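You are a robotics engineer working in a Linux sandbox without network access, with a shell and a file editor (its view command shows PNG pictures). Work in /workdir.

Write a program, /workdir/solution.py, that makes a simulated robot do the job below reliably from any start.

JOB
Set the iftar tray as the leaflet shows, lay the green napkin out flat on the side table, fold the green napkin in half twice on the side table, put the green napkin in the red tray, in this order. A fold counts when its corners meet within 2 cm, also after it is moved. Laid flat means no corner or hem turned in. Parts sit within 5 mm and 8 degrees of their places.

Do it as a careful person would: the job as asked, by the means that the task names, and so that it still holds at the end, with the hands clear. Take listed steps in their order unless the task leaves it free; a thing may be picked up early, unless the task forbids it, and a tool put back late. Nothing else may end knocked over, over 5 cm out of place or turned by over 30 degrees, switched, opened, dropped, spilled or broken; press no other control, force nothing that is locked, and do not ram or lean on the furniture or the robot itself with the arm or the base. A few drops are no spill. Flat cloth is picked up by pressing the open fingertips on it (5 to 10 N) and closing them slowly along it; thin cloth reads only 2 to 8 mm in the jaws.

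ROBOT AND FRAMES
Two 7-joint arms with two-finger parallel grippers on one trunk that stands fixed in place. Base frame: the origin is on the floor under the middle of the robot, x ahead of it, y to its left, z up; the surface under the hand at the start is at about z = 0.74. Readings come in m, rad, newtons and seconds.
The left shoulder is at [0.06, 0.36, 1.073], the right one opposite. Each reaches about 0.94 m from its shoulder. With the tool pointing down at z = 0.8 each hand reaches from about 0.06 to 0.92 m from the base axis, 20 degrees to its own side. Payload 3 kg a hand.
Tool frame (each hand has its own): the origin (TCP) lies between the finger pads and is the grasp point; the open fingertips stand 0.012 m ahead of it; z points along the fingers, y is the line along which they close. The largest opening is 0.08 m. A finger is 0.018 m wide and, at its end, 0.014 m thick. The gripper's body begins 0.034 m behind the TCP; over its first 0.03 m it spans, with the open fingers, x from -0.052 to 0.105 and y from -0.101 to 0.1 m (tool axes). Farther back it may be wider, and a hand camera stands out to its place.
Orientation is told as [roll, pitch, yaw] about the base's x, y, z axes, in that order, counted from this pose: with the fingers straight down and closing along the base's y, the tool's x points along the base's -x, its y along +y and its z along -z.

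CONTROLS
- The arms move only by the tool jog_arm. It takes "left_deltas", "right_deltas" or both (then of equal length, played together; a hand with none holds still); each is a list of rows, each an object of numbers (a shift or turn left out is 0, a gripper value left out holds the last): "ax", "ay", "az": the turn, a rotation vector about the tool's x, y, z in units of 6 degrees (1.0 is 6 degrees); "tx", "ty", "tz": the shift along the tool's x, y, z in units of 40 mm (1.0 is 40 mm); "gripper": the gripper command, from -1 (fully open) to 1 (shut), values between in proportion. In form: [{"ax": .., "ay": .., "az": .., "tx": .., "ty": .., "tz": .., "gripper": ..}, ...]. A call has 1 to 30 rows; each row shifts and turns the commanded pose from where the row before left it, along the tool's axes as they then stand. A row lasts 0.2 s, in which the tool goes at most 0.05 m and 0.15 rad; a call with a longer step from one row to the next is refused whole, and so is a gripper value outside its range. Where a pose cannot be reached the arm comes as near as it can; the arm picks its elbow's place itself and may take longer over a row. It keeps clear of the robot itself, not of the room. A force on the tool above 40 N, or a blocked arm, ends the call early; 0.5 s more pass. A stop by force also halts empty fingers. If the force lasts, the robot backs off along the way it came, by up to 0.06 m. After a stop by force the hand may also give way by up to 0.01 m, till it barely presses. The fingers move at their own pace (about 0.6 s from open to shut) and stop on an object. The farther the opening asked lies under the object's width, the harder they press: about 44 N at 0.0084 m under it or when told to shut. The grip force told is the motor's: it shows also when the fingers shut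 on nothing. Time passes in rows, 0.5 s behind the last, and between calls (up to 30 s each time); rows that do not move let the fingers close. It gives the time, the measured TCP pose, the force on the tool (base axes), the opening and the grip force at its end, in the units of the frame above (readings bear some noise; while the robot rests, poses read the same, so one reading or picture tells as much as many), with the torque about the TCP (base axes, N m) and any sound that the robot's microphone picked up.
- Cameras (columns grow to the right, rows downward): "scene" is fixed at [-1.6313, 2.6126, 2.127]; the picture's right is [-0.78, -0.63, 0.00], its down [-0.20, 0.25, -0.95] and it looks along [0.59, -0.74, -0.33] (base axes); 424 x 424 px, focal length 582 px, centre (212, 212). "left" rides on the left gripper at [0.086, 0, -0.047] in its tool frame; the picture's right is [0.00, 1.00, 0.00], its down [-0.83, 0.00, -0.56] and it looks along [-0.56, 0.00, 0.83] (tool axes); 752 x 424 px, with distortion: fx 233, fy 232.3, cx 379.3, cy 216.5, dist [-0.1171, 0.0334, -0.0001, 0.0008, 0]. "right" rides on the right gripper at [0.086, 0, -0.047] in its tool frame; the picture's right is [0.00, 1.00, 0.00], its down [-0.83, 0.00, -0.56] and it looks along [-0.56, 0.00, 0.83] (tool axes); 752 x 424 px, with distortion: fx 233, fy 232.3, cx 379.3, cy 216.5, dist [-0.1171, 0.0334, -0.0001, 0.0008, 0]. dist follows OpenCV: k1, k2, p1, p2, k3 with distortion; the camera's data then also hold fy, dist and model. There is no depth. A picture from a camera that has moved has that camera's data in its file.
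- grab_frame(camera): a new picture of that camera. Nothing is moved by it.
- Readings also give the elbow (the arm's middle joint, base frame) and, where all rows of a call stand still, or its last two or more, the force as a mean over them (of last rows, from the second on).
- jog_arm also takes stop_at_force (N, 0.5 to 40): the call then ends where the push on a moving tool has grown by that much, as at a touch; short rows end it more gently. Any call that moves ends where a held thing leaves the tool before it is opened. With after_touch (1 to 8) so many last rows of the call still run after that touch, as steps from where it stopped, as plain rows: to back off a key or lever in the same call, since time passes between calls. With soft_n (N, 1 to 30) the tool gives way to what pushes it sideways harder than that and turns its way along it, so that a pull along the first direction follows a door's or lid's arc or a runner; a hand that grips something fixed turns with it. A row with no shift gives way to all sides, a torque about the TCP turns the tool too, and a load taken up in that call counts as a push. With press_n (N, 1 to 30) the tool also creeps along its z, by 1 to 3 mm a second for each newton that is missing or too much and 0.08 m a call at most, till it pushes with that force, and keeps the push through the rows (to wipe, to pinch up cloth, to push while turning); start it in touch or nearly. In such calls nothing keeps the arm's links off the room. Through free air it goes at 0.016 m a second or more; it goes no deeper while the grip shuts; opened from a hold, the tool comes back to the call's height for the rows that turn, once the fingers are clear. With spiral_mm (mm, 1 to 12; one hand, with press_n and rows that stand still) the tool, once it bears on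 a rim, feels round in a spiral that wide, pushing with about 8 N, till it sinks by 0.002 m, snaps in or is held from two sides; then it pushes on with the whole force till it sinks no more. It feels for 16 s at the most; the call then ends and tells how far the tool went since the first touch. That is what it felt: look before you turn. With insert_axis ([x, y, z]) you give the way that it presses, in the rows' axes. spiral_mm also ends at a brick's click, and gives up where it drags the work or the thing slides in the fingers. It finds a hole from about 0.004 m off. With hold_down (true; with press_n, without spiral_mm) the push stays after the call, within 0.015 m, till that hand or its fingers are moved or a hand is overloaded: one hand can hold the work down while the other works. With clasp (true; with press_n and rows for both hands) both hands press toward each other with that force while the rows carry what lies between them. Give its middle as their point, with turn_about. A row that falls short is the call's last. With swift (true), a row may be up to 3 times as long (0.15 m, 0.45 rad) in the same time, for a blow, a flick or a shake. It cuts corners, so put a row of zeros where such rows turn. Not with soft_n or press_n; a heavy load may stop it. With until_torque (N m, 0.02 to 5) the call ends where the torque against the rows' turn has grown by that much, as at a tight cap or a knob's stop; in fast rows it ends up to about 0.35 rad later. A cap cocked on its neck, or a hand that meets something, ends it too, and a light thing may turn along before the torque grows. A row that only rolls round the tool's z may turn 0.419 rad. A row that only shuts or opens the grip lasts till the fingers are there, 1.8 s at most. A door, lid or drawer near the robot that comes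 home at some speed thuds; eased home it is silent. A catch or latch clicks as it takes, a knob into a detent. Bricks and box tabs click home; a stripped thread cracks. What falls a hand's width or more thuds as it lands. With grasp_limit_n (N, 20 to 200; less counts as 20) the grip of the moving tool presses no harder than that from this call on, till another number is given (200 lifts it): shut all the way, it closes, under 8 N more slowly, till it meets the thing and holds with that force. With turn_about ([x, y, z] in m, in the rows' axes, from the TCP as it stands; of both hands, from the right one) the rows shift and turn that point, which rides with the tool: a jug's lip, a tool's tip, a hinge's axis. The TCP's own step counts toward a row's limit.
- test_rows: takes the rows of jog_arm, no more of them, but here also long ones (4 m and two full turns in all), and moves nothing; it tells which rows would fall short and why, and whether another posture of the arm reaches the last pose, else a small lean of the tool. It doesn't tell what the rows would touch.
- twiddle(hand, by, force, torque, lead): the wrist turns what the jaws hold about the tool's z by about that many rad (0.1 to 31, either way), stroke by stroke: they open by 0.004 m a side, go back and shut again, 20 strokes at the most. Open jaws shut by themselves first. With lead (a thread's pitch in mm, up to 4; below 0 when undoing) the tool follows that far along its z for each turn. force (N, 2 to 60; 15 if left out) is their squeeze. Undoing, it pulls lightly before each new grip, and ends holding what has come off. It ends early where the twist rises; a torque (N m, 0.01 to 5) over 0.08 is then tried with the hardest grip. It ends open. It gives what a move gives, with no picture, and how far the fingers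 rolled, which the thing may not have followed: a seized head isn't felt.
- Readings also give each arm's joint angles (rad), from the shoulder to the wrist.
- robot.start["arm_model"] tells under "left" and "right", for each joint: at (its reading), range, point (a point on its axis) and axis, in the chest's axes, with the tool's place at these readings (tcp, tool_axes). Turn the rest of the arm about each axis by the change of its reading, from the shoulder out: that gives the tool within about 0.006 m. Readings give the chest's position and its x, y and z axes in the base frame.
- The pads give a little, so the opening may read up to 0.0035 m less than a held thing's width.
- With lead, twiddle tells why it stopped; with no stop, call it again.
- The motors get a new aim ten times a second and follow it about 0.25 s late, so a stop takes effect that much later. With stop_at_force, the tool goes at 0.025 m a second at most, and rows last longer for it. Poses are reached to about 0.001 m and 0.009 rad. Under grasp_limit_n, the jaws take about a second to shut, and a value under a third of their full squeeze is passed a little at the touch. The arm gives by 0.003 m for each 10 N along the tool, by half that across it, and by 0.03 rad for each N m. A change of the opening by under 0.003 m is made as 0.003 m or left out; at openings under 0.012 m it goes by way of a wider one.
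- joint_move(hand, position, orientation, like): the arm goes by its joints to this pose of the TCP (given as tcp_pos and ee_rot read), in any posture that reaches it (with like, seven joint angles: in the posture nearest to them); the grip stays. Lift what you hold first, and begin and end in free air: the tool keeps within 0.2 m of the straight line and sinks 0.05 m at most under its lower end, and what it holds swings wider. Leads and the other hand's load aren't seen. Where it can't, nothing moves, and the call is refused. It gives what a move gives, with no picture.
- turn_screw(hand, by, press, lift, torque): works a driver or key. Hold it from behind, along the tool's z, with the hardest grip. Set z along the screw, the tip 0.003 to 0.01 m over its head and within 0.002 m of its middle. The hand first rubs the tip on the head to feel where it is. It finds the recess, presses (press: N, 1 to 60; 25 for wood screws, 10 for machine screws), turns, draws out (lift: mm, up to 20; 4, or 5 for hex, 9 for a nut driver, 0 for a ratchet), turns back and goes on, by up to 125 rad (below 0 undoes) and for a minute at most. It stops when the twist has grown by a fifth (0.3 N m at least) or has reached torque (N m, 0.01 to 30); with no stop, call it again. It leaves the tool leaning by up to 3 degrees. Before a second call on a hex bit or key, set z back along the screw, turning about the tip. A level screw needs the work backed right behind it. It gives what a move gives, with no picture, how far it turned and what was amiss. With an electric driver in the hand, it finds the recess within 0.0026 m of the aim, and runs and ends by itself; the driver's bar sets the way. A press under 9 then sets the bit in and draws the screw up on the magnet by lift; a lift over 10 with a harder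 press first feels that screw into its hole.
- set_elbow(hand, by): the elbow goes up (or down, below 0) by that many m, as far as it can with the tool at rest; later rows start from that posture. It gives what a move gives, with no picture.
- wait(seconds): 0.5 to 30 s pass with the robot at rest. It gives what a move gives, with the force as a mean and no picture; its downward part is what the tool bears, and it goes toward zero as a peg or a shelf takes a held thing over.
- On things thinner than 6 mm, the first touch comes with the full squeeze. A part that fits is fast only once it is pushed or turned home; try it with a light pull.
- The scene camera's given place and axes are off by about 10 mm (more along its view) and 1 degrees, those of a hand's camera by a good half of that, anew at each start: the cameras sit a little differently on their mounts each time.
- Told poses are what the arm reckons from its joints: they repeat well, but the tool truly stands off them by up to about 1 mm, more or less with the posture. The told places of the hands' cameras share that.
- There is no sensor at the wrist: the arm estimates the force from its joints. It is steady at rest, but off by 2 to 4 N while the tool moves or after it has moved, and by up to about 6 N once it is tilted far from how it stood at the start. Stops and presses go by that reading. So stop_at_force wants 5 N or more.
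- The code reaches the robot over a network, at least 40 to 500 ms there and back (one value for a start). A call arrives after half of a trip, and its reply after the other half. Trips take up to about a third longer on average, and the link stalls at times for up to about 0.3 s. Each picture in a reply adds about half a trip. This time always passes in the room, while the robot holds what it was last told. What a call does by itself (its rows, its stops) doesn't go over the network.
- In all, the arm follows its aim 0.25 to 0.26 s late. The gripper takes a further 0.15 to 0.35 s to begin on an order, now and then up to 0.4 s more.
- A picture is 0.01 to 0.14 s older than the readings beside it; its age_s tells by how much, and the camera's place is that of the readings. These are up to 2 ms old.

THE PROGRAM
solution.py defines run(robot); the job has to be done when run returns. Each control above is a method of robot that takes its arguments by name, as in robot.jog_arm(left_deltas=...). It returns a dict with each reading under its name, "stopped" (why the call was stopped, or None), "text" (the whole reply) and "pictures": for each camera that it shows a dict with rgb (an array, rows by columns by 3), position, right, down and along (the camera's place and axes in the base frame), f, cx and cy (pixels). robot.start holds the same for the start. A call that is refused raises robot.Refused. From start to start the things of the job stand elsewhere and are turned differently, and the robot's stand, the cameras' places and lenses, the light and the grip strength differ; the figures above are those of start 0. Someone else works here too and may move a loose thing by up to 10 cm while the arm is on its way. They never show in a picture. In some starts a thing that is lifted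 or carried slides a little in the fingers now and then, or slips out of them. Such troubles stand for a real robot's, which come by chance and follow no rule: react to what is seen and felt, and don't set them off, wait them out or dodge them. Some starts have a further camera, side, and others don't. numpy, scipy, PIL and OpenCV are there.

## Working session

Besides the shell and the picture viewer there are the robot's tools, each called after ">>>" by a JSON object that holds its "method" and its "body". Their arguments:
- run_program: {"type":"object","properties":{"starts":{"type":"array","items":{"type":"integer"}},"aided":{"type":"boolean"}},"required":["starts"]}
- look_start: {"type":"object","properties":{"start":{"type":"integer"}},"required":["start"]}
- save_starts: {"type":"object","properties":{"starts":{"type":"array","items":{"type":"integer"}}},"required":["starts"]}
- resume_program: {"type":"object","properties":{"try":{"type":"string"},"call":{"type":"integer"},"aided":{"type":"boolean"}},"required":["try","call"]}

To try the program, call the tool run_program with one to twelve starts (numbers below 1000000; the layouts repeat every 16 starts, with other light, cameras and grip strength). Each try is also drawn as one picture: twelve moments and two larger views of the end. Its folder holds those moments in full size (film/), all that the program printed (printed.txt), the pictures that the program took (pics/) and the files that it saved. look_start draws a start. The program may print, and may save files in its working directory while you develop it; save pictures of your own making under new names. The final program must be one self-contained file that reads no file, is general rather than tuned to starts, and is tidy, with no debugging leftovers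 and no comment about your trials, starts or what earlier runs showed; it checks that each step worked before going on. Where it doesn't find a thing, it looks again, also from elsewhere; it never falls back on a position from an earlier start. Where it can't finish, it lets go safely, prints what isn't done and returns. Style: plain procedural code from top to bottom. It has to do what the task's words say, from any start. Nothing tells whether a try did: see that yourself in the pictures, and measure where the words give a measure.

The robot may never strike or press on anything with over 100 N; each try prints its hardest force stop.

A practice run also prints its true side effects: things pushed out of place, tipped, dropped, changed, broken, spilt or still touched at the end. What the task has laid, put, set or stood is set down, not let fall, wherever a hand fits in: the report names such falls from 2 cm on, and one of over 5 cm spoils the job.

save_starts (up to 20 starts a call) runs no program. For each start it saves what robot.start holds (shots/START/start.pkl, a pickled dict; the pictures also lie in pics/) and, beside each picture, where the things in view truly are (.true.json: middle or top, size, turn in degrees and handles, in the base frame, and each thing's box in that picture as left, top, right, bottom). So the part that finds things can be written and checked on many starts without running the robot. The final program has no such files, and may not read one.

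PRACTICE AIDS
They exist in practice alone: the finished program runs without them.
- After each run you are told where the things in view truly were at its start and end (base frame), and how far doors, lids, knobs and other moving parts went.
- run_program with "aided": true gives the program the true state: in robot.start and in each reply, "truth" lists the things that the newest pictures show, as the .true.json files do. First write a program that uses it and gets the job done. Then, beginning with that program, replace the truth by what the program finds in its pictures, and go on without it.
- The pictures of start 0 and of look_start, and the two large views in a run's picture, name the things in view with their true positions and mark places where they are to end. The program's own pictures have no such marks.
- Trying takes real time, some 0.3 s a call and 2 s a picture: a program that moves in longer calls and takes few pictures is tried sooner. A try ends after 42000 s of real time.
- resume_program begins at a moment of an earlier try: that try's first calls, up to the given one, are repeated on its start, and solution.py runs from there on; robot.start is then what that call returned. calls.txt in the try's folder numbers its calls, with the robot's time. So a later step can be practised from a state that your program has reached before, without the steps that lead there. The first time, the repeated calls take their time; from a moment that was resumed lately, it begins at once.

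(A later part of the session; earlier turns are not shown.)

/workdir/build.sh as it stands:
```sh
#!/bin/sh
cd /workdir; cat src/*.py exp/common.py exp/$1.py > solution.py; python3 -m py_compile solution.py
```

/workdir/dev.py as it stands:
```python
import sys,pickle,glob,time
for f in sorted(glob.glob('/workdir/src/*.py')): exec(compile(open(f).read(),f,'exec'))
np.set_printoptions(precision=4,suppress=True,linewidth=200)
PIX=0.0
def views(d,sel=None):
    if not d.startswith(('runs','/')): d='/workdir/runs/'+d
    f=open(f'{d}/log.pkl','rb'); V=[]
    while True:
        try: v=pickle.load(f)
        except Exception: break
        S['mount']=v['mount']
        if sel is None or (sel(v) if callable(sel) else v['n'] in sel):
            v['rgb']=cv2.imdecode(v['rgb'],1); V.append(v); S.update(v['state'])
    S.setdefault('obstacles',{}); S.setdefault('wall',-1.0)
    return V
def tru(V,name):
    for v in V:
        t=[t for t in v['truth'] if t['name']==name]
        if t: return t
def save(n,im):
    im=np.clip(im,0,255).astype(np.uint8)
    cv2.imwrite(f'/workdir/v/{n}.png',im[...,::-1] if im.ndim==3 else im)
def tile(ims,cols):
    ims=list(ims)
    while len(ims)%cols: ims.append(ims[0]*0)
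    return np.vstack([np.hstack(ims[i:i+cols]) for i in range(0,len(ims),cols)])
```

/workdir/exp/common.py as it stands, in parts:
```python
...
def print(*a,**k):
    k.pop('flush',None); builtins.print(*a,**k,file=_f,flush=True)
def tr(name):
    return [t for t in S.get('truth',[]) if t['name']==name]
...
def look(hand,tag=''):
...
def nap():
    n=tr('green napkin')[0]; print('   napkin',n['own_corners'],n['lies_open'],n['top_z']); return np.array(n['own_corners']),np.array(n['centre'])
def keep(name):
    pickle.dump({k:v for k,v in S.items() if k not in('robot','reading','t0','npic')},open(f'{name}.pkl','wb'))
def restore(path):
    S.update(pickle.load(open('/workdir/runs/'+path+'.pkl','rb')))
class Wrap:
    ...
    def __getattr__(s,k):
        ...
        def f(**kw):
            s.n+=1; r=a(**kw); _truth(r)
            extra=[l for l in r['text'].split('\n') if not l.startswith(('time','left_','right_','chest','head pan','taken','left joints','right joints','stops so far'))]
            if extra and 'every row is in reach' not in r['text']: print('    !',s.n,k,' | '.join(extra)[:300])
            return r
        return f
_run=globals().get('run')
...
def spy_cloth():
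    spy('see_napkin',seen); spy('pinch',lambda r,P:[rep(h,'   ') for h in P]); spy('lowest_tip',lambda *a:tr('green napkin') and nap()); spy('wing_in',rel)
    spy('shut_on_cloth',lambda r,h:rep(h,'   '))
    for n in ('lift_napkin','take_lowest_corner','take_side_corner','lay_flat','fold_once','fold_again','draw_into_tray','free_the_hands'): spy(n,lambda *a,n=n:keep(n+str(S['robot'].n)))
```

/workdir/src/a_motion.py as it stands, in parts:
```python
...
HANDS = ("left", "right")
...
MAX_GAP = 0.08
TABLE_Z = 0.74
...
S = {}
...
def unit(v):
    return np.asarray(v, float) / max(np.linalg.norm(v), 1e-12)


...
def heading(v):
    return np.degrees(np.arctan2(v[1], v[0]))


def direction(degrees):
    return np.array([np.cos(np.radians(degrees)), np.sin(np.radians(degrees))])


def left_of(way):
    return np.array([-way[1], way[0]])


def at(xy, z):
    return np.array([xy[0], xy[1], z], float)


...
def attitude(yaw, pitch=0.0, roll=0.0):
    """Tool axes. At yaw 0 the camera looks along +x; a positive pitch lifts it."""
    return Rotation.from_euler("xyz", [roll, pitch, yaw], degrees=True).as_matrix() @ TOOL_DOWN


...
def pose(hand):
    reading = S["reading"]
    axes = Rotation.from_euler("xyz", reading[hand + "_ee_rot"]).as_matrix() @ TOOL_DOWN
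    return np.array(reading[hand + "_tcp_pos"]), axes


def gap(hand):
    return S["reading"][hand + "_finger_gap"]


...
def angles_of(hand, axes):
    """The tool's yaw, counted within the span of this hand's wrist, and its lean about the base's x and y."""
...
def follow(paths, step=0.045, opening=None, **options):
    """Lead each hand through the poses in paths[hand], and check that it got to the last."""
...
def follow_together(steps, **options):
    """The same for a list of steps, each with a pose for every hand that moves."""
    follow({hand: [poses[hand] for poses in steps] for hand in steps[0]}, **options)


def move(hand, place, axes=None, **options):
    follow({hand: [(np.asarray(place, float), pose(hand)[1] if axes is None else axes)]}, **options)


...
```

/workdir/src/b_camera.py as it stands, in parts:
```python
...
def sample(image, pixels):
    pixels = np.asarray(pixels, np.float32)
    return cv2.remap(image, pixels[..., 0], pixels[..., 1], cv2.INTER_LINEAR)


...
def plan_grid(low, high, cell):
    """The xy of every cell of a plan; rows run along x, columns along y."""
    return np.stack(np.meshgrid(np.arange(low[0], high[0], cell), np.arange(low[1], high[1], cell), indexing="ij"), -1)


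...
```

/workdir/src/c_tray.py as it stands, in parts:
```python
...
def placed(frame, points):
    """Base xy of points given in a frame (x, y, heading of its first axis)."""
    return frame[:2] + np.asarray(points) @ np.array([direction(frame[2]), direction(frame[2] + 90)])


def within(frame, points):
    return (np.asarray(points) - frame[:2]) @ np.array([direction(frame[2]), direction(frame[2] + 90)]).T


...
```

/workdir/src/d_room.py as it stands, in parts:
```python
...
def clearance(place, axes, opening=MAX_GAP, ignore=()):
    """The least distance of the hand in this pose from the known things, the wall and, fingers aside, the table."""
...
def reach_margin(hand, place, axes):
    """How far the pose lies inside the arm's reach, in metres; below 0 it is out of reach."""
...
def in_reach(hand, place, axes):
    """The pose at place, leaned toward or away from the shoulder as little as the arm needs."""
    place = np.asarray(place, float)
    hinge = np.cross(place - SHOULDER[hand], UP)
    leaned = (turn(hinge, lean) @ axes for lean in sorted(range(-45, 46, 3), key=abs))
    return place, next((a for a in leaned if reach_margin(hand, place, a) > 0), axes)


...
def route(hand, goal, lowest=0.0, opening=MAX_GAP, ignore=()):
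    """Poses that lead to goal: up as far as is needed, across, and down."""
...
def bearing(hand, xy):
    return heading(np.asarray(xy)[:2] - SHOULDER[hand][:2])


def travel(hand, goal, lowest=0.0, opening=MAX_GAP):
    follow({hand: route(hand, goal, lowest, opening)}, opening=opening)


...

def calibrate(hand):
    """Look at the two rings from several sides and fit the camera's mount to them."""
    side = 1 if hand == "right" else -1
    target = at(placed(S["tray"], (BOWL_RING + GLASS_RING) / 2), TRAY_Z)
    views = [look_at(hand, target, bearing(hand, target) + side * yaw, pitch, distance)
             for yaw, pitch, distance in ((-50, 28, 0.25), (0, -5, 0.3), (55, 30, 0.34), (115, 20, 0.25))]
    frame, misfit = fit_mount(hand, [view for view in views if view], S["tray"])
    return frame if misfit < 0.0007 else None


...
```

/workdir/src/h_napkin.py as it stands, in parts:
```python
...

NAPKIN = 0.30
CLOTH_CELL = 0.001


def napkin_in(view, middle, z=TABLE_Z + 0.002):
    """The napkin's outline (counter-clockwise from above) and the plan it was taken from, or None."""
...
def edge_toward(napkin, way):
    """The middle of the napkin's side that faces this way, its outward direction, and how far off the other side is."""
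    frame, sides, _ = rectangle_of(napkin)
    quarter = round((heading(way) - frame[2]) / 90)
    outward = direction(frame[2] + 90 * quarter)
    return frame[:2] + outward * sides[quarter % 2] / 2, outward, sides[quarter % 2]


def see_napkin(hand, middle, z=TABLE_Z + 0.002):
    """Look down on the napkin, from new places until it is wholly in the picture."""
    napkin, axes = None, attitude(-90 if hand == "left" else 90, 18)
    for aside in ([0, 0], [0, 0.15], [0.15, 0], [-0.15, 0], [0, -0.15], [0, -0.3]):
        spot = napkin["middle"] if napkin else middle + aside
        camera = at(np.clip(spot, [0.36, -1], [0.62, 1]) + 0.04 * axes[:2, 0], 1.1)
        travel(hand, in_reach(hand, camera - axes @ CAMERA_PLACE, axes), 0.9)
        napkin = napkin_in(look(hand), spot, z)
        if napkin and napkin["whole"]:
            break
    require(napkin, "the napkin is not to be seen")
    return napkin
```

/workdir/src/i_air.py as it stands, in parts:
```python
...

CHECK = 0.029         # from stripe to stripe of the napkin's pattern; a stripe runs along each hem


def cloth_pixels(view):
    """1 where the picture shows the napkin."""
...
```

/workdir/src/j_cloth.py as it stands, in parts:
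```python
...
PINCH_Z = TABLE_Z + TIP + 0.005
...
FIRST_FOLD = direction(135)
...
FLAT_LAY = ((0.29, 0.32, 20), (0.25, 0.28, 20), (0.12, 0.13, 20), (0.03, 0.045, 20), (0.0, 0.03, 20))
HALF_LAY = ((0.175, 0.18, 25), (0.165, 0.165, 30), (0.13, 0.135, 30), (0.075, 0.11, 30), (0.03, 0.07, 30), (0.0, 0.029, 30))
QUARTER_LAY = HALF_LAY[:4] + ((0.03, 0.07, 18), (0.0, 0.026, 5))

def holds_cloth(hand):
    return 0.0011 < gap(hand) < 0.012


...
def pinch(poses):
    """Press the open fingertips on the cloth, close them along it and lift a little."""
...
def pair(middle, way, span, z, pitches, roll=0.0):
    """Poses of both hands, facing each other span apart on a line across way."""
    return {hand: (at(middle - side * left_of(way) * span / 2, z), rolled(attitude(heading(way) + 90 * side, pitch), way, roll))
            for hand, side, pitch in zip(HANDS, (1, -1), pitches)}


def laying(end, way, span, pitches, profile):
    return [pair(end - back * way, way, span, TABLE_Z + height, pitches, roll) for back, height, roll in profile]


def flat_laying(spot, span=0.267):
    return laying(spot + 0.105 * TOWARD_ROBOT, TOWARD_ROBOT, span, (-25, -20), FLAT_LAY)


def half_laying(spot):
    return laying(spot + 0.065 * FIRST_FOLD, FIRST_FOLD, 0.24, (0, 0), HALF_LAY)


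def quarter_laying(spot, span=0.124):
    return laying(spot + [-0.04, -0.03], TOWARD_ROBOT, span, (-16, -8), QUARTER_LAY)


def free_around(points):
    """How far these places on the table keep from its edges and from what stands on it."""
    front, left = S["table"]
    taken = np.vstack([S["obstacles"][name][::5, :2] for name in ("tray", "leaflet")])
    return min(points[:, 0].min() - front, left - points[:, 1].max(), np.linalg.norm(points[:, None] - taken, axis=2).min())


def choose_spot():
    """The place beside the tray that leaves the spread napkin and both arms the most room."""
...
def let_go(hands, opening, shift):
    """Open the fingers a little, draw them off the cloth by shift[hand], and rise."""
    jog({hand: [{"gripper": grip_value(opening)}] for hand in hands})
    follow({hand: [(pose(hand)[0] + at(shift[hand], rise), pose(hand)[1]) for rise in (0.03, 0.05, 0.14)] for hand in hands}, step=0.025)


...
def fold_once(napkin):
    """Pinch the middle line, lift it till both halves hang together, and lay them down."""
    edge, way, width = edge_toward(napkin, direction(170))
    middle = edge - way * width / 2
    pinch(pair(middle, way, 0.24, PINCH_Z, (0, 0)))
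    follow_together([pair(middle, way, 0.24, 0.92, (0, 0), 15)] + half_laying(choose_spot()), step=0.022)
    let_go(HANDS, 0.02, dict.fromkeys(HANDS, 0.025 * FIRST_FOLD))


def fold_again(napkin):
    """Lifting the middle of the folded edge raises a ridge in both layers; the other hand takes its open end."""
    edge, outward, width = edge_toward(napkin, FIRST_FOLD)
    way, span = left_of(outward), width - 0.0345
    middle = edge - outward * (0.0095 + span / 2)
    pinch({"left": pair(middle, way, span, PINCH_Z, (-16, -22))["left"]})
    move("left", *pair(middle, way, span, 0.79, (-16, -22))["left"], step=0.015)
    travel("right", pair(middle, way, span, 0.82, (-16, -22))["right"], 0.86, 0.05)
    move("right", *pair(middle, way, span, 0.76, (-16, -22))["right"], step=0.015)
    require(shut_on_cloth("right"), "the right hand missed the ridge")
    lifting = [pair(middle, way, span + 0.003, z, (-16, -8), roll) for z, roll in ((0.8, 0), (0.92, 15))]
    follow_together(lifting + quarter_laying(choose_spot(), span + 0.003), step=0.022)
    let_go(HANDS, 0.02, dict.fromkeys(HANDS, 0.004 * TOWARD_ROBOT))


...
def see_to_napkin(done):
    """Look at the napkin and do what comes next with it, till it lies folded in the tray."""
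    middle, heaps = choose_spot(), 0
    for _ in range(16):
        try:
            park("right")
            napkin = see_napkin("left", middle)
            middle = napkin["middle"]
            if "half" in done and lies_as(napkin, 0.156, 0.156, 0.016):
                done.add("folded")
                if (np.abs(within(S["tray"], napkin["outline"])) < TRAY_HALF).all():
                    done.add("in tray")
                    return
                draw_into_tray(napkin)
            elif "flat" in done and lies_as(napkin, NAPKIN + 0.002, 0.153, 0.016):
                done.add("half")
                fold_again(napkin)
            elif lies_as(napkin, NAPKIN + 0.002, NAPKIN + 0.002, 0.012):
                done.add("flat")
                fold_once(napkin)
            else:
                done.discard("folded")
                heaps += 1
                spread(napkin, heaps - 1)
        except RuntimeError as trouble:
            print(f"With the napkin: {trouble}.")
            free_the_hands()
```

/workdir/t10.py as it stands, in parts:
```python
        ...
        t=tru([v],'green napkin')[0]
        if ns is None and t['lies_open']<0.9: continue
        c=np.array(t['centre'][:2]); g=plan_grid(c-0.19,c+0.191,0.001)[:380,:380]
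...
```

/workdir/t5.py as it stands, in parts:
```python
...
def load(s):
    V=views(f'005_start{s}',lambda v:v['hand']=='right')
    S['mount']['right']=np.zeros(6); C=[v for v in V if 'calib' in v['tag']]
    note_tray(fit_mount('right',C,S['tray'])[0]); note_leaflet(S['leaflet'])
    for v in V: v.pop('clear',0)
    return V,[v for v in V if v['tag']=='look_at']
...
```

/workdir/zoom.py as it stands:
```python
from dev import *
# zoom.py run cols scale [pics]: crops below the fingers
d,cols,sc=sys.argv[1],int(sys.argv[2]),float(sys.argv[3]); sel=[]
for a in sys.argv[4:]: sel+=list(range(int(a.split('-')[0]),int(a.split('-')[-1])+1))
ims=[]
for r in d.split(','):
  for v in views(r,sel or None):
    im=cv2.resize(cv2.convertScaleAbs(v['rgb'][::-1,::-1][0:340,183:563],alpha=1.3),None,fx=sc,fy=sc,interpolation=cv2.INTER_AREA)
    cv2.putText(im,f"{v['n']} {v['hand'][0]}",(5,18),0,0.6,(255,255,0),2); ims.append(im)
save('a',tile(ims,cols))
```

```bash
cd /workdir && cat kin.py; ls runs/037_start1 | head -30; sed -n 286,294p runs/037_start1/calls.txt | cut -c1-250; ls runs/037_start1/film
```

```text
from dev import *
_st=pickle.load(open('/workdir/shots/0/start.pkl','rb')); AM=_st['arm_model']; CH=np.array([0,0,1.073])
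def fk(h,q):
    m=AM[h]; R=np.eye(3); t=np.zeros(3); P=[];A=[]
    for p,a,d in zip(np.array(m['point']),np.array(m['axis']),q-np.array(m['at'])):
        P.append(R@p+t+CH); A.append(R@a); r=cv2.Rodrigues(unit(a)*d)[0]; t=t+R@(p-r@p); R=R@r
    return R@m['tcp']+t+CH,R@np.array(m['tool_axes']).T,np.array(P),np.array(A)
def ik(h,q,p,Ax,n=25):
    lo,hi=np.array(AM[h]['range']).T; q=q.copy()
    for i in range(n):
        x,R,P,A=fk(h,q); e=np.r_[p-x,0.3*Rotation.from_matrix(Ax@R.T).as_rotvec()]
        J=np.vstack([np.cross(A,x-P).T,0.3*A.T]); Ji=J.T@np.linalg.inv(J@J.T+1e-4*np.eye(6))
        u=(2*q-lo-hi)/(hi-lo); g=-0.1*u**9; g[2]-=0.004*q[2]
        q=np.clip(q+np.clip(Ji@e+(np.eye(7)-Ji@J)@g,-.2,.2),lo,hi)
    return q,np.linalg.norm(e)
def walk(h,goals,q=None):
    q=np.array(AM[h]['at']) if q is None else q
    for p,Ax in goals:
        x,R=fk(h,q)[:2]; a,b=angles_of(h,R),angles_of(h,Ax); worst=0
        for s in np.linspace(0,1,16)[1:]:
            q,e=ik(h,q,x+s*(np.array(p)-x),axes_of(a+s*(b-a)),12); worst=max(worst,e)
    return q,worst
if __name__=='__main__':
  print(AM['left']['range'][6])
  for h,sg in (('right',1),('left',-1)):
    for y in (0.05,0.2,0.35):
      for z,pitch,tw in ((1.05,-90,0),(1.05,-135,0),(1.35,-90,180),(1.35,-45,0)):
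        out=[]
        for yaw in (-20,10,40,70,100,130):
            A=attitude(sg*yaw,pitch)@turn(UP,tw)
            q,e=walk(h,[([0.48,y,z],attitude(sg*yaw,-60)),([0.48,y,z],A)]); out.append(f'{yaw}:'+('ok ' if e<0.004 else '-- ')+f'{q[4]:+.1f} {q[6]:+.1f}')
        print(h,y,z,pitch,tw,' | '.join(out))
cal.pkl
calls.txt
film
film.png
fold_once276.pkl
free_the_hands162.pkl
free_the_hands308.pkl
lay_flat256.pkl
lift_napkin180.pkl
lift_napkin50.pkl
log.pkl
log.txt
pics
printed.txt
solution.py
take_lowest_corner204.pkl
take_lowest_corner73.pkl
take_side_corner249.pkl
286 404.8 s jog_arm
287 405.0 s test_rows
288 406.4 s jog_arm
289 406.6 s test_rows
290 407.6 s jog_arm
291 407.8 s test_rows
292 412.8 s jog_arm
293 413.0 s test_rows
294 414.0 s jog_arm
00_0s.png
01_30s.png
02_51s.png
03_83s.png
04_106s.png
05_132s.png
06_156s.png
07_198s.png
08_247s.png
09_305s.png
10_359s.png
11_439s.png
```

```bash
cd /workdir && cat >> exp/common.py <<'E'
def jts(tag=''):
    print('   joints',tag,*[np.round(S['reading'][h+'_joint angles'],2) for h in HANDS],*[np.round(S['reading'][h+'_elbow'],2) for h in HANDS])
def held(way,tag=''):
    C=np.array(tr('green napkin')[0]['own_corners']); m=(pose('left')[0]+pose('right')[0])/2
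    L=np.column_stack([(C-m)[:,:2]@way,(C-m)[:,:2]@left_of(way),C[:,2]-TABLE_Z])
    print('  ',tag,'call',S['robot'].n,'h',int(1000*(m[2]-TABLE_Z)),(L*1000).round().astype(int).tolist(),'top',tr('green napkin')[0]['top_z'],[gap(h) for h in HANDS])
E
cat > exp/e14.py <<'E'
def main(robot):
    restore('037_start3/lay_flat128'); napkin=napkin_in(look('left'),np.array([.53,.3])); jts()
    edge, way, width = edge_toward(napkin, direction(170))
    middle = edge - way * width / 2; print(middle,nap())
    pinch(pair(middle, way, 0.24, PINCH_Z, (0, 0))); held(way,'pinched'); jts()
    follow_together([pair(middle, way, 0.24, 0.92, (0, 0), 0)],step=0.022); held(way,'hung'); look('left'); look('right')
    follow_together([pair(middle, way, 0.244, 0.92, (0, 0), 0)],step=0.022); held(way,'taut')
    follow_together([pair(middle, way, 0.24, 0.92, (0, 0), 25)],step=0.022); held(way,'rolled')
    end=choose_spot()+0.065*FIRST_FOLD
    A=((.24,.18,0),(.23,.15,0),(.19,.138,0),(.15,.128,0),(.10,.11,10),(.055,.08,25),(.02,.045,30),(0,.029,30))
    for name,prof in (('A',A),('old',HALF_LAY)):
        for p in laying(end,FIRST_FOLD,0.24,(0,0),prof):
            follow_together([p],step=0.022); held(FIRST_FOLD,name)
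        jts(); look('left'); look('right')
        follow_together([pair(end-0.06*FIRST_FOLD,FIRST_FOLD,0.24,0.92,(0,0),0)],step=0.022); held(FIRST_FOLD,'hung')
    follow_together(laying(end,FIRST_FOLD,0.24,(0,0),A),step=0.022); held(FIRST_FOLD,'A whole')
    let_go(HANDS, 0.02, dict.fromkeys(HANDS, 0.025 * FIRST_FOLD)); held(FIRST_FOLD,'free'); look('left'); look('right'); keep('half')
E
./build.sh e14
```

```text
(no output)
```

>>> {"method": "resume_program", "body": {"try": "037_start3", "call": 137, "aided": true}}

```text
start 3: the program ran to its end; ended at 212 s after 31 calls; force stops 0; side effects: napkin is still touched; picture: runs/038_start3/film.png
truly, at the start (base frame, m): red tray middle [0.422, -0.032, 0.748], turned 81.0 degrees; steel coaster middle [0.473, -0.321, 0.758], turned -86.0 degrees; tea glass middle [0.585, -0.429, 0.784], turned 171.0 degrees; glass cover middle [0.567, -0.225, 0.766], turned -114.0 degrees; date bowl middle [0.366, -0.252, 0.762], turned -86.0 degrees; date middle [0.482, -0.234, 0.759], turned -19.0 degrees; green napkin middle [0.476, 0.158, 0.759], its own corners [[0.447, 0.129, 0.741], [0.393, 0.172, 0.756], [0.443, 0.205, 0.754], [0.563, 0.099, 0.743]], 27% lying open; side table top [0.625, -0.065, 0.74], turned -90.0 degrees; red tray top [0.476, -0.041, 0.744], turned 81.0 degrees; iftar tray leaflet middle [0.801, -0.1, 0.873], turned -79.0 degrees; wooden board middle [0.446, -0.281, 0.745], turned -86.0 degrees
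truly, at the end (base frame, m): red tray middle [0.422, -0.032, 0.748], turned 81.0 degrees; steel coaster middle [0.473, -0.321, 0.758], turned -86.0 degrees; tea glass middle [0.585, -0.429, 0.784], turned 171.0 degrees; glass cover middle [0.567, -0.225, 0.766], turned -114.0 degrees; date middle [0.265, -0.238, 0.749], turned -84.0 degrees; date middle [0.482, -0.234, 0.759], turned -19.0 degrees; green napkin middle [0.528, 0.282, 0.765], its own corners [[0.673, 0.362, 0.741], [0.669, 0.354, 0.741], [0.463, 0.131, 0.741], [0.473, 0.133, 0.741]], 37% lying open; side table top [0.625, -0.065, 0.74], turned -90.0 degrees; red tray top [0.476, -0.041, 0.744], turned 81.0 degrees
```

```bash
cd /workdir; cut -c1-220 runs/038_start3/log.txt; python3 zoom.py 038_start3 4 1 1-8
```

```text
  [pic 0 left call 1 t 174.9 ]
   joints  [-1.11 -0.46  1.37  2.27  0.16  1.05 -1.43] [ 0.86 -0.92 -0.91  2.62 -0.72  1.28 -0.09] [0.08 0.21 1.36] [-0.04 -0.57  1.3 ]
   napkin [[0.669, 0.462, 0.741], [0.366, 0.453, 0.741], [0.379, 0.153, 0.741], [0.683, 0.159, 0.741]] 0.98 0.748
[0.5282 0.3077] (array([[0.669, 0.462, 0.741],
       [0.366, 0.453, 0.741],
       [0.379, 0.153, 0.741],
       [0.683, 0.159, 0.741]]), array([0.526, 0.306, 0.741]))
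   pinched call 10 h 32 [[-114, -159, 1], [129, -156, 1], [134, 148, 1], [-132, 144, 1]] top 0.775 [0.0021, 0.0021]
   joints  [-2.33 -0.64  2.33  2.38  1.05  0.53 -2.41] [ 0.97  0.95 -0.14  1.4   0.15  0.81 -0.82] [0.27 0.23 1.29] [ 0.24 -0.12  1.19]
   hung call 12 h 180 [[-13, -160, 53], [46, -139, 37], [3, 150, 29], [-4, 143, 30]] top 0.922 [0.0021, 0.0021]
  [pic 1 left call 13 t 197.8 ]
  [pic 2 right call 14 t 197.8 ]
   taut call 16 h 180 [[-13, -160, 54], [36, -146, 36], [0, 151, 28], [-3, 142, 31]] top 0.922 [0.0021, 0.0021]
   rolled call 18 h 179 [[-20, -160, 60], [22, -146, 32], [-7, 153, 29], [-11, 141, 33]] top 0.922 [0.0021, 0.0021]
   A call 20 h 180 [[-21, -160, 56], [13, -133, 32], [0, 152, 28], [-6, 141, 30]] top 0.921 [0.0021, 0.0021]
   A call 22 h 150 [[-20, -158, 25], [23, -130, 1], [-2, 154, 1], [-3, 143, 1]] top 0.892 [0.0021, 0.0021]
   A call 24 h 138 [[-9, -156, 11], [10, -130, 1], [-36, 152, 1], [-40, 144, 1]] top 0.88 [0.0021, 0.0021]
   A call 26 h 127 [[-38, -159, 6], [-31, -144, 1], [-42, 153, 1], [-44, 145, 1]] top 0.87 [0.0021, 0.0021]
   A call 28 h 109 [[-54, -159, 1], [-50, -151, 1], [-66, 151, 1], [-73, 143, 1]] top 0.852 [0.0021, 0.0021]
   A call 30 h 80 [[-87, -160, 1], [-90, -152, 1], [-102, 152, 1], [-107, 143, 1]] top 0.822 [0.0021, 0.0021]
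    ! 31 test_rows left hand would fall short: row 1, 2 (row 1: joint 1, 7 at its end (1 is at the shoulder); short by 0.015 m and 0.035 rad; another posture of the arm reaches the last pose)
EXC RuntimeError('a pose is out of reach') [('main', 1434), ('follow_together', 155), ('follow', 143), ('require', 23)]
```

View /workdir/v/a.png

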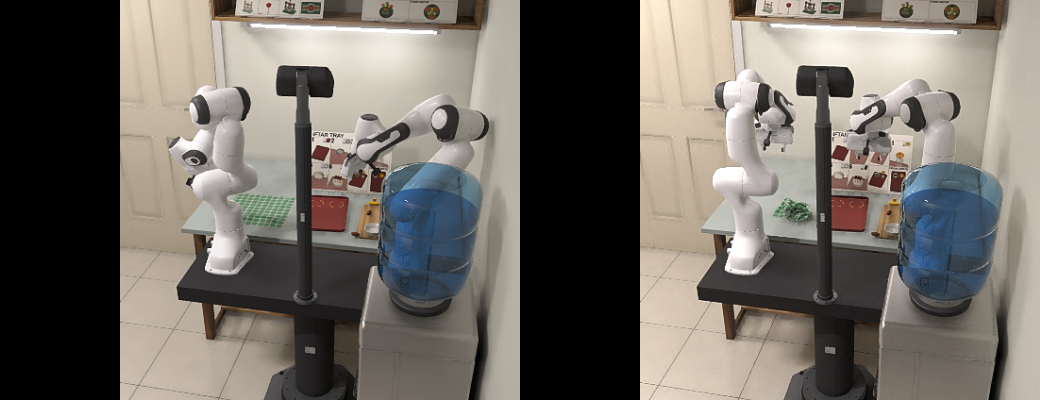

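```bash
cd /workdir
tail -12 runs/037_start9/log.txt | cut -c1-200; python3 - <<'E'
import cv2,glob,numpy as np
f=sorted(glob.glob('/workdir/runs/037_start9/film/*'))
a=cv2.imread(f[-1]); b=cv2.imread(sorted(glob.glob('/workdir/shots/9/pics/*scene*.png'))[0]); print(a.shape,b.shape)
b=cv2.resize(b,(a.shape[0],a.shape[0])); cv2.imwrite('/workdir/v/a.png',np.hstack([a,b]))
E
```

```text
  [pic 25 right call 113 t 136.6 see_to_napkin/spread/spread/take_side_corner/turn_and_watch]
wing_in call 113 t 136.6: [..] -> (np.float64(1.7370323846977231), array([ 0.023 , -0.062 , -0.2733]), array([ 0.6104,  0.7769, -0.1541]))
   rel [[-8, 36, -270], [6, -1, 18], [21, -59, -272], [0, 2, -414]]
shut_on_cloth call 120 t 148.6: right -> True
    call 120 t 148.6 1071 None [0.5525 0.1613 1.099 ] [100.   98.7  17.5] F [ 3.8 -2.8 -3.4] gap 0.0018 34.8
take_side_corner call 120 t 148.6: -> None
lay_flat call 127 t 163.9: [0.43  0.357] -> None
    ! 130 jog_arm the right forearm leant on something, up to 74 N | hardest press of base, trunk or arm so far: 39 N | stopped in row 10 (right hand): the arm was blocked (forearm on something outsid
With the napkin: a move was stopped (stopped in row 10 (right hand): the arm was blocked (forearm on something outside); the commanded pose is now the measured one).
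    ! 131 jog_arm hardest press of base, trunk or arm so far: 39 N
    ! 133 jog_arm the right forearm leant on something, up to 34 N | hardest press of base, trunk or arm so far: 39 N | stopped in row 2 (right hand): the arm was blocked (forearm on something outside
EXC RuntimeError('a move was stopped (stopped in row 2 (right hand): the arm was blocked (forearm on something outside); the commanded pose is now the measured one)') [('main', 1431), ('see_to_napkin'
(400, 640, 3) (424, 424, 3)
```

View /workdir/v/a.png

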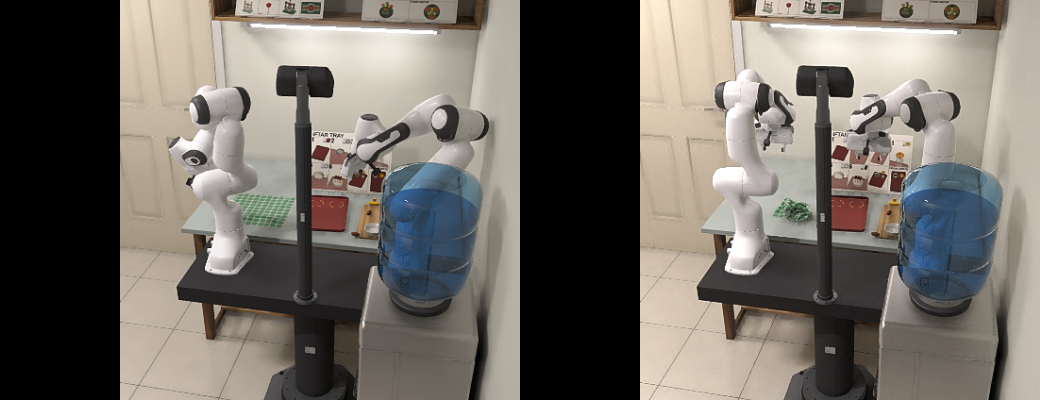

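```bash
cd /workdir && python3 - <<'E'
import re
p='src/d_room.py'; s=open(p).read()
a=s.index('def travel('); b=s.index('def calibrate(')
s=s[:a]+'''def straighten(hand):
    """Stand the elbow of an empty, raised hand upright again, where it keeps off the wall and the other arm."""
    joints, (place, axes) = S["reading"][hand + "_joint angles"], pose(hand)
    if abs(joints[2]) > 0.5 or abs(joints[4]) > 1.5:
        swing, twist = np.radians([bearing(hand, place - 0.2 * axes[:, 2]), angles_of(hand, axes)[0]])
        S["reading"] = S["robot"].joint_move(hand=hand, position=place.tolist(), orientation=list(S["reading"][hand + "_ee_rot"]),
                                             like=[-swing, 0.0, 0.0, joints[3], 0.0, 1.0, twist - swing])


def travel(hand, goal, lowest=0.0, opening=MAX_GAP):
    """Take the empty hand to goal."""
    if pose(hand)[0][2] > 0.97:
        straighten(hand)
    follow({hand: route(hand, goal, lowest, opening)}, opening=opening)


def park(hand):
    """Take the empty hand out of the other's way."""
    y, yaw = (0.62, -45) if hand == "left" else (min(-0.38, S["tray"][1] - 0.36), 30)
    goal, (place, axes) = np.array([0.42, y, 1.05]), pose(hand)
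    if np.linalg.norm(place - goal) > 0.02:
        if place[2] < 0.98:
            move(hand, *in_reach(hand, at(place, 1.0), axes))
        travel(hand, (goal, attitude(yaw)), 1.0)
    straighten(hand)


'''+s[b:]
open(p,'w').write(s)
p='src/j_cloth.py'; s=open(p).read()
a=s.index('HALF_LAY ='); b=s.index('def holds_cloth')
s=s[:a]+'''BRUSHING = ((0.23, 0.18, 0), (0.22, 0.15, 0), (0.18, 0.138, 0), (0.145, 0.128, 0), (0.1, 0.11, 10))
HALF_LAY = BRUSHING + ((0.055, 0.08, 25), (0.02, 0.045, 30), (0.0, 0.029, 30))
QUARTER_LAY = BRUSHING + ((0.055, 0.08, 15), (0.02, 0.045, 12), (0.0, 0.026, 5))


'''+s[b:]
s=s.replace("[pair(middle, way, 0.24, 0.92, (0, 0), 15)]","[pair(middle, way, 0.24, 0.92, (0, 0))]")
s=s.replace("lifting = [pair(middle, way, span + 0.003, z, (-16, -8), roll) for z, roll in ((0.8, 0), (0.92, 15))]","lifting = [pair(middle, way, span + 0.003, z, (-16, -8)) for z in (0.8, 0.92)]")
s=s.replace('''            park("right")
            napkin = see''','''            park("right")
            park("left")
            napkin = see''')
open(p,'w').write(s)
p='exp/common.py'; s=open(p).read()
s=s.replace("            return r\n        return f","""            if 'right_elbow' in r and r['right_elbow'][1]<min(-0.47,S.get('elb',0)-0.01): S['elb']=r['right_elbow'][1]; print('    elbow',s.n,r['right_elbow'],[f.name for f in traceback.extract_stack()][-6:-2])
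            return r
        return f""")
open(p,'w').write(s)
E
cat > exp/e15.py <<'E'
class Enough(Exception): pass
def main(robot):
    global spread,follow_together,shut_on_cloth
    restore('037_start3/lay_flat128'); spy_cloth(); print('spot',choose_spot())
    def spread(*a): raise Enough
    f0=follow_together; s0=shut_on_cloth
    def follow_together(steps,**k):
        jts(); way=lambda: -left_of(unit((pose('right')[0]-pose('left')[0])[:2]))
        f0(steps[:-7],**k); held(way(),'hung'); look('left'); look('right')
        f0(steps[-7:-3],**k); held(way(),'brushed')
        f0(steps[-3:],**k); held(way(),'laid'); jts(); look('left'); look('right')
    def shut_on_cloth(h):
        look(h); return s0(h)
    done=set(); see_to_napkin(done); print('DONE',done)
E
cat > t11.py <<'E'
from dev import *
for s in (0,1,2,3,4,6,7,8,9,10,11,14):
    S.update(pickle.load(open(f'runs/037_start{s}/cal.pkl','rb'))); spot=choose_spot()
    covered = np.vstack([plan_grid([-0.16, -0.16], [0.161, 0.161], 0.04).reshape(-1, 2), [[0.19, 0.03], [-0.03, -0.175]]])
    print(s,spot,round(free_around(spot+covered),3),[(round(min(reach_margin(h,*p[h]) for p in st for h in HANDS),3),round(min(clearance(*p[h],0.01) for p in st[:4] for h in HANDS),3)) for st in (flat_laying(spot),half_laying(spot),quarter_laying(spot))])
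E
python3 t11.py | sed 's/np.float64//g'; ./build.sh e15
```

```text
0 [0.53  0.088] 0.045 [((0.044), (0.018)), ((0.049), (0.064)), ((0.05), (0.04))]
1 [0.53 0.09] 0.038 [((0.043), (0.023)), ((0.05), (0.039)), ((0.049), (0.011))]
2 [0.53  0.077] 0.054 [((0.046), (0.022)), ((0.044), (0.083)), ((0.054), (0.061))]
3 [0.4675 0.278 ] 0.022 [((-0.001), (0.017)), ((0.074), (0.064)), ((-0.004), (0.044))]
4 [0.5175 0.141 ] 0.042 [((0.025), (0.017)), ((0.081), (0.091)), ((0.035), (0.067))]
6 [0.4925 0.234 ] 0.019 [((0.007), (0.016)), ((0.107), 0.1), ((0.004), (0.066))]
7 [0.505  0.2045] 0.038 [((0.013), (0.023)), ((0.112), 0.1), ((0.012), 0.1)]
8 [0.53   0.1445] 0.04 [((0.034), (0.023)), ((0.07), 0.1), ((0.023), 0.1)]
9 [0.4425 0.307 ] 0.003 [((-0.008), (0.023)), ((0.053), (0.066)), ((-0.005), (0.055))]
10 [0.4675 0.274 ] 0.025 [((-0.002), (0.023)), ((0.078), (0.055)), ((-0.001), (0.027))]
11 [0.505  0.1975] 0.037 [((0.013), (0.023)), ((0.11), (0.082)), ((0.016), (0.054))]
14 [0.505  0.2025] 0.033 [((0.013), (0.023)), ((0.112), (0.079)), ((0.013), (0.035))]
```

>>> {"method": "resume_program", "body": {"try": "037_start3", "call": 137, "aided": true}}

```text
start 3: the program ran to its end; ended at 224 s after 34 calls; force stops 0; side effects: napkin is still touched; picture: runs/039_start3/film.png
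truly, at the start (base frame, m): red tray middle [0.422, -0.032, 0.748], turned 81.0 degrees; steel coaster middle [0.473, -0.321, 0.758], turned -86.0 degrees; tea glass middle [0.585, -0.429, 0.784], turned 171.0 degrees; glass cover middle [0.567, -0.225, 0.766], turned -114.0 degrees; date bowl middle [0.366, -0.252, 0.762], turned -86.0 degrees; date middle [0.482, -0.234, 0.759], turned -19.0 degrees; green napkin middle [0.476, 0.158, 0.759], its own corners [[0.447, 0.129, 0.741], [0.393, 0.172, 0.756], [0.443, 0.205, 0.754], [0.563, 0.099, 0.743]], 27% lying open; side table top [0.625, -0.065, 0.74], turned -90.0 degrees; red tray top [0.476, -0.041, 0.744], turned 81.0 degrees; iftar tray leaflet middle [0.801, -0.1, 0.873], turned -79.0 degrees; wooden board middle [0.446, -0.281, 0.745], turned -86.0 degrees
truly, at the end (base frame, m): red tray middle [0.422, -0.032, 0.748], turned 81.0 degrees; steel coaster middle [0.473, -0.321, 0.758], turned -86.0 degrees; tea glass middle [0.585, -0.429, 0.784], turned 171.0 degrees; glass cover middle [0.567, -0.225, 0.766], turned -114.0 degrees; date bowl middle [0.366, -0.252, 0.762], turned -86.0 degrees; date middle [0.482, -0.234, 0.759], turned -19.0 degrees; green napkin middle [0.467, 0.28, 0.743], its own corners [[0.619, 0.351, 0.742], [0.623, 0.335, 0.741], [0.408, 0.121, 0.741], [0.418, 0.123, 0.741]], 50% lying open; side table top [0.625, -0.065, 0.74], turned -90.0 degrees; red tray top [0.476, -0.041, 0.744], turned 81.0 degrees
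```

```bash
cd /workdir; grep -v '\[pic' runs/039_start3/log.txt | cut -c1-200 ; python3 zoom.py 039_start3 5 0.8 1-13
```

```text
spot [0.4675 0.278 ]
    elbow 1 [-0.0391, -0.5569, 1.3142] ['main', 'see_to_napkin', 'park', 'travel']
see_napkin call 10 t 188.9: left [0.4675 0.278 ] -> {..}
   area 0.978 True [0.529 0.307 1.721] [305. 302.] [10.  4. 10.  5.]
   napkin [[0.669, 0.462, 0.741], [0.366, 0.453, 0.741], [0.379, 0.153, 0.741], [0.683, 0.159, 0.741]] 0.98 0.748
   dist [300, 303, 303, 304, 423, 432]
pinch call 20 t 210.4: {..} -> None
    call 20 t 210.4 191 None [0.525  0.426  0.7744] [-88.1   0.1   0.1] F [-0.8 -0.5  0.4] gap 0.0018 30.9
    call 20 t 210.4 191 None [0.5321 0.1859 0.7729] [91.7  0.1  0.2] F [-0.2  0.7 -1.6] gap 0.0018 31.4
   joints  [-0.14  0.41  0.    2.47 -0.    0.27 -1.67] [ 1.17  1.   -0.41  1.4   0.47  0.84 -0.98] [0.26 0.39 1.33] [ 0.21 -0.09  1.18]
   hung call 22 h 180 [[-3, -161, 56], [28, -149, 38], [4, 151, 28], [0, 140, 30]] top 0.922 [0.0018, 0.0018]
   brushed call 26 h 110 [[-55, -162, 2], [-56, -152, 1], [-69, 151, 1], [-75, 142, 1]] top 0.853 [0.0018, 0.0018]
   laid call 28 h 29 [[-118, -160, 1], [-133, -151, 1], [-134, 153, 1], [-141, 144, 1]] top 0.772 [0.0018, 0.0018]
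   joints  [-1.2   0.73  0.94  2.63  0.46 -0.18 -3.28] [ 1.81  1.09 -0.72  1.5   0.22  1.    0.39] [0.21 0.57 1.27] [ 0.04 -0.05  1.16]
    ! 32 test_rows right hand would fall short: row 1, 2, 3 (row 1: the arm would meet the other arm; short by 0.005 m and 0.0 rad; no clear posture reaches the last pose from here; it does with the t
With the napkin: a pose is out of reach.
    ! 34 test_rows right hand would fall short: row 2 (row 2: the arm would meet the other arm; short by 0.017 m and 0.0 rad; no clear posture reaches the last pose from here; it does with the tool tu
EXC RuntimeError('a pose is out of reach') [('main', 1448), ('see_to_napkin', 1350), ('g', 1409), ('free_the_hands', 1316), ('move', 159), ('follow', 143), ('require', 23)]
```

View /workdir/v/a.png

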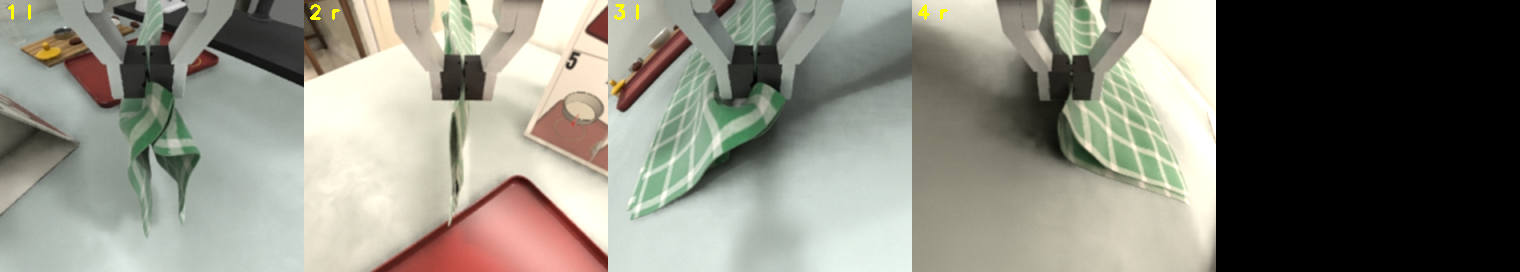

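```bash
cd /workdir && python3 - <<'E'
p='src/h_napkin.py'; s=open(p).read()
s=s.replace('''def see_napkin(''','''def halfway(napkin, xy, way):
    """The napkin's middle on the line through xy along way, from its outline and its middle stripe."""
    local = within(np.r_[xy, heading(way)], napkin["outline"])
    ends = local[np.abs(local[:, 1]) < 0.004, 0]
    middle = (ends.min() + ends.max()) / 2
    strip = plan_grid([-1.5 * CHECK, -0.008], [1.5 * CHECK, 0.008], CLOTH_CELL)
    cells = (placed(np.r_[xy + middle * way, heading(way)], strip) - napkin["origin"]) / CLOTH_CELL
    light = sample(napkin["light"], cells[..., ::-1]).mean(1)
    stripe = np.angle((light - light.mean()) @ np.exp(2j * np.pi * strip[:, 0, 0] / CHECK)) * CHECK / (2 * np.pi)
    return xy + (middle + 0.4 * stripe) * way


def see_napkin(''')
s=s.replace('NAPKIN = 0.30\n',"NAPKIN = 0.30\nCHECK = 0.029         # from stripe to stripe of its pattern; a stripe runs along each hem\n")
open(p,'w').write(s)
p='src/i_air.py'; s=open(p).read()
s=s.replace("CHECK = 0.029         # from stripe to stripe of the napkin's pattern; a stripe runs along each hem\n\n\n","")
open(p,'w').write(s)
E
cat > t12.py <<'E'
from dev import *
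for s in (0,1,3,7,11,14):
    for v in views(f'037_start{s}',lambda v:v['tag'].endswith('see_napkin')):
        t=tru([v],'green napkin')[0]; C=np.array(t['own_corners'])[:,:2]
        n=napkin_in(v,np.array(t['centre'][:2]))
        if t['lies_open']<0.9 or not n['whole']: continue
        out=[]
        for a in (180,90):
          edge,way,w=edge_toward(n,direction(a)); m=edge-way*w/2
          L=within(np.r_[m,heading(way)],C); L=L[np.argsort(L[:,1])]; e0,e1=L[:2].mean(0),L[2:].mean(0)
          for sd,tt in ((-1,.9*e0+.1*e1),(1,.1*e0+.9*e1)):
            xy=m+sd*0.12*left_of(way); h=halfway(n,xy,way)
            loc=within(np.r_[xy,heading(way)],n['outline']); e=loc[np.abs(loc[:,1])<0.004,0]; mid=(e.min()+e.max())/2
            out.append(f"true {tt[0]*1000:+.1f} mid {mid*1000:+.1f} str {((h-xy)@way-mid)/0.4*1000:+.1f} err {((h-xy)@way-tt[0])*1000:+.1f} lat {(sd*0.12-tt[1])*1000:+.0f}")
        print(s,*out,sep=' | ')
E
python3 t12.py
```

```text
0 | true +4.6 mid +1.5 str -2.6 err -4.2 lat -3 | true -0.1 mid -1.7 str -4.8 err -3.6 lat -1 | true -6.9 mid -1.3 str -4.9 err +3.6 lat -3 | true +2.4 mid +3.5 str -3.7 err -0.4 lat -1
1 | true +2.0 mid +1.1 str +7.2 err +1.9 lat +2 | true +2.9 mid +0.4 str +4.9 err -0.5 lat +1 | true -0.9 mid -3.6 str +5.6 err -0.4 lat -1 | true +3.8 mid +3.1 str +5.3 err +1.4 lat -4
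3 | true +5.9 mid +3.1 str +5.9 err -0.3 lat -0 | true +2.2 mid -3.2 str +5.4 err -3.3 lat -2 | true -1.4 mid -0.2 str -5.0 err -0.8 lat -3 | true -0.3 mid +3.2 str -5.3 err +1.4 lat -5
7 | true -0.3 mid +0.7 str -4.3 err -0.7 lat -2 | true -3.1 mid -0.5 str -5.7 err +0.3 lat -2 | true -5.2 mid -5.4 str -4.5 err -2.0 lat +4 | true +0.7 mid +4.8 str -3.6 err +2.7 lat -0
11 | true +7.5 mid +4.1 str +4.9 err -1.5 lat -4 | true +1.4 mid -2.6 str +5.6 err -1.7 lat -4 | true -4.6 mid -2.0 str -3.8 err +1.1 lat -6 | true -2.8 mid +2.8 str -5.5 err +3.3 lat -3
14 | true -1.6 mid +1.8 str -2.3 err +2.5 lat -2 | true -1.6 mid +0.1 str -5.0 err -0.3 lat -4 | true -8.1 mid -5.0 str -5.2 err +0.9 lat +2 | true +1.9 mid +4.7 str -4.0 err +1.2 lat +1
```

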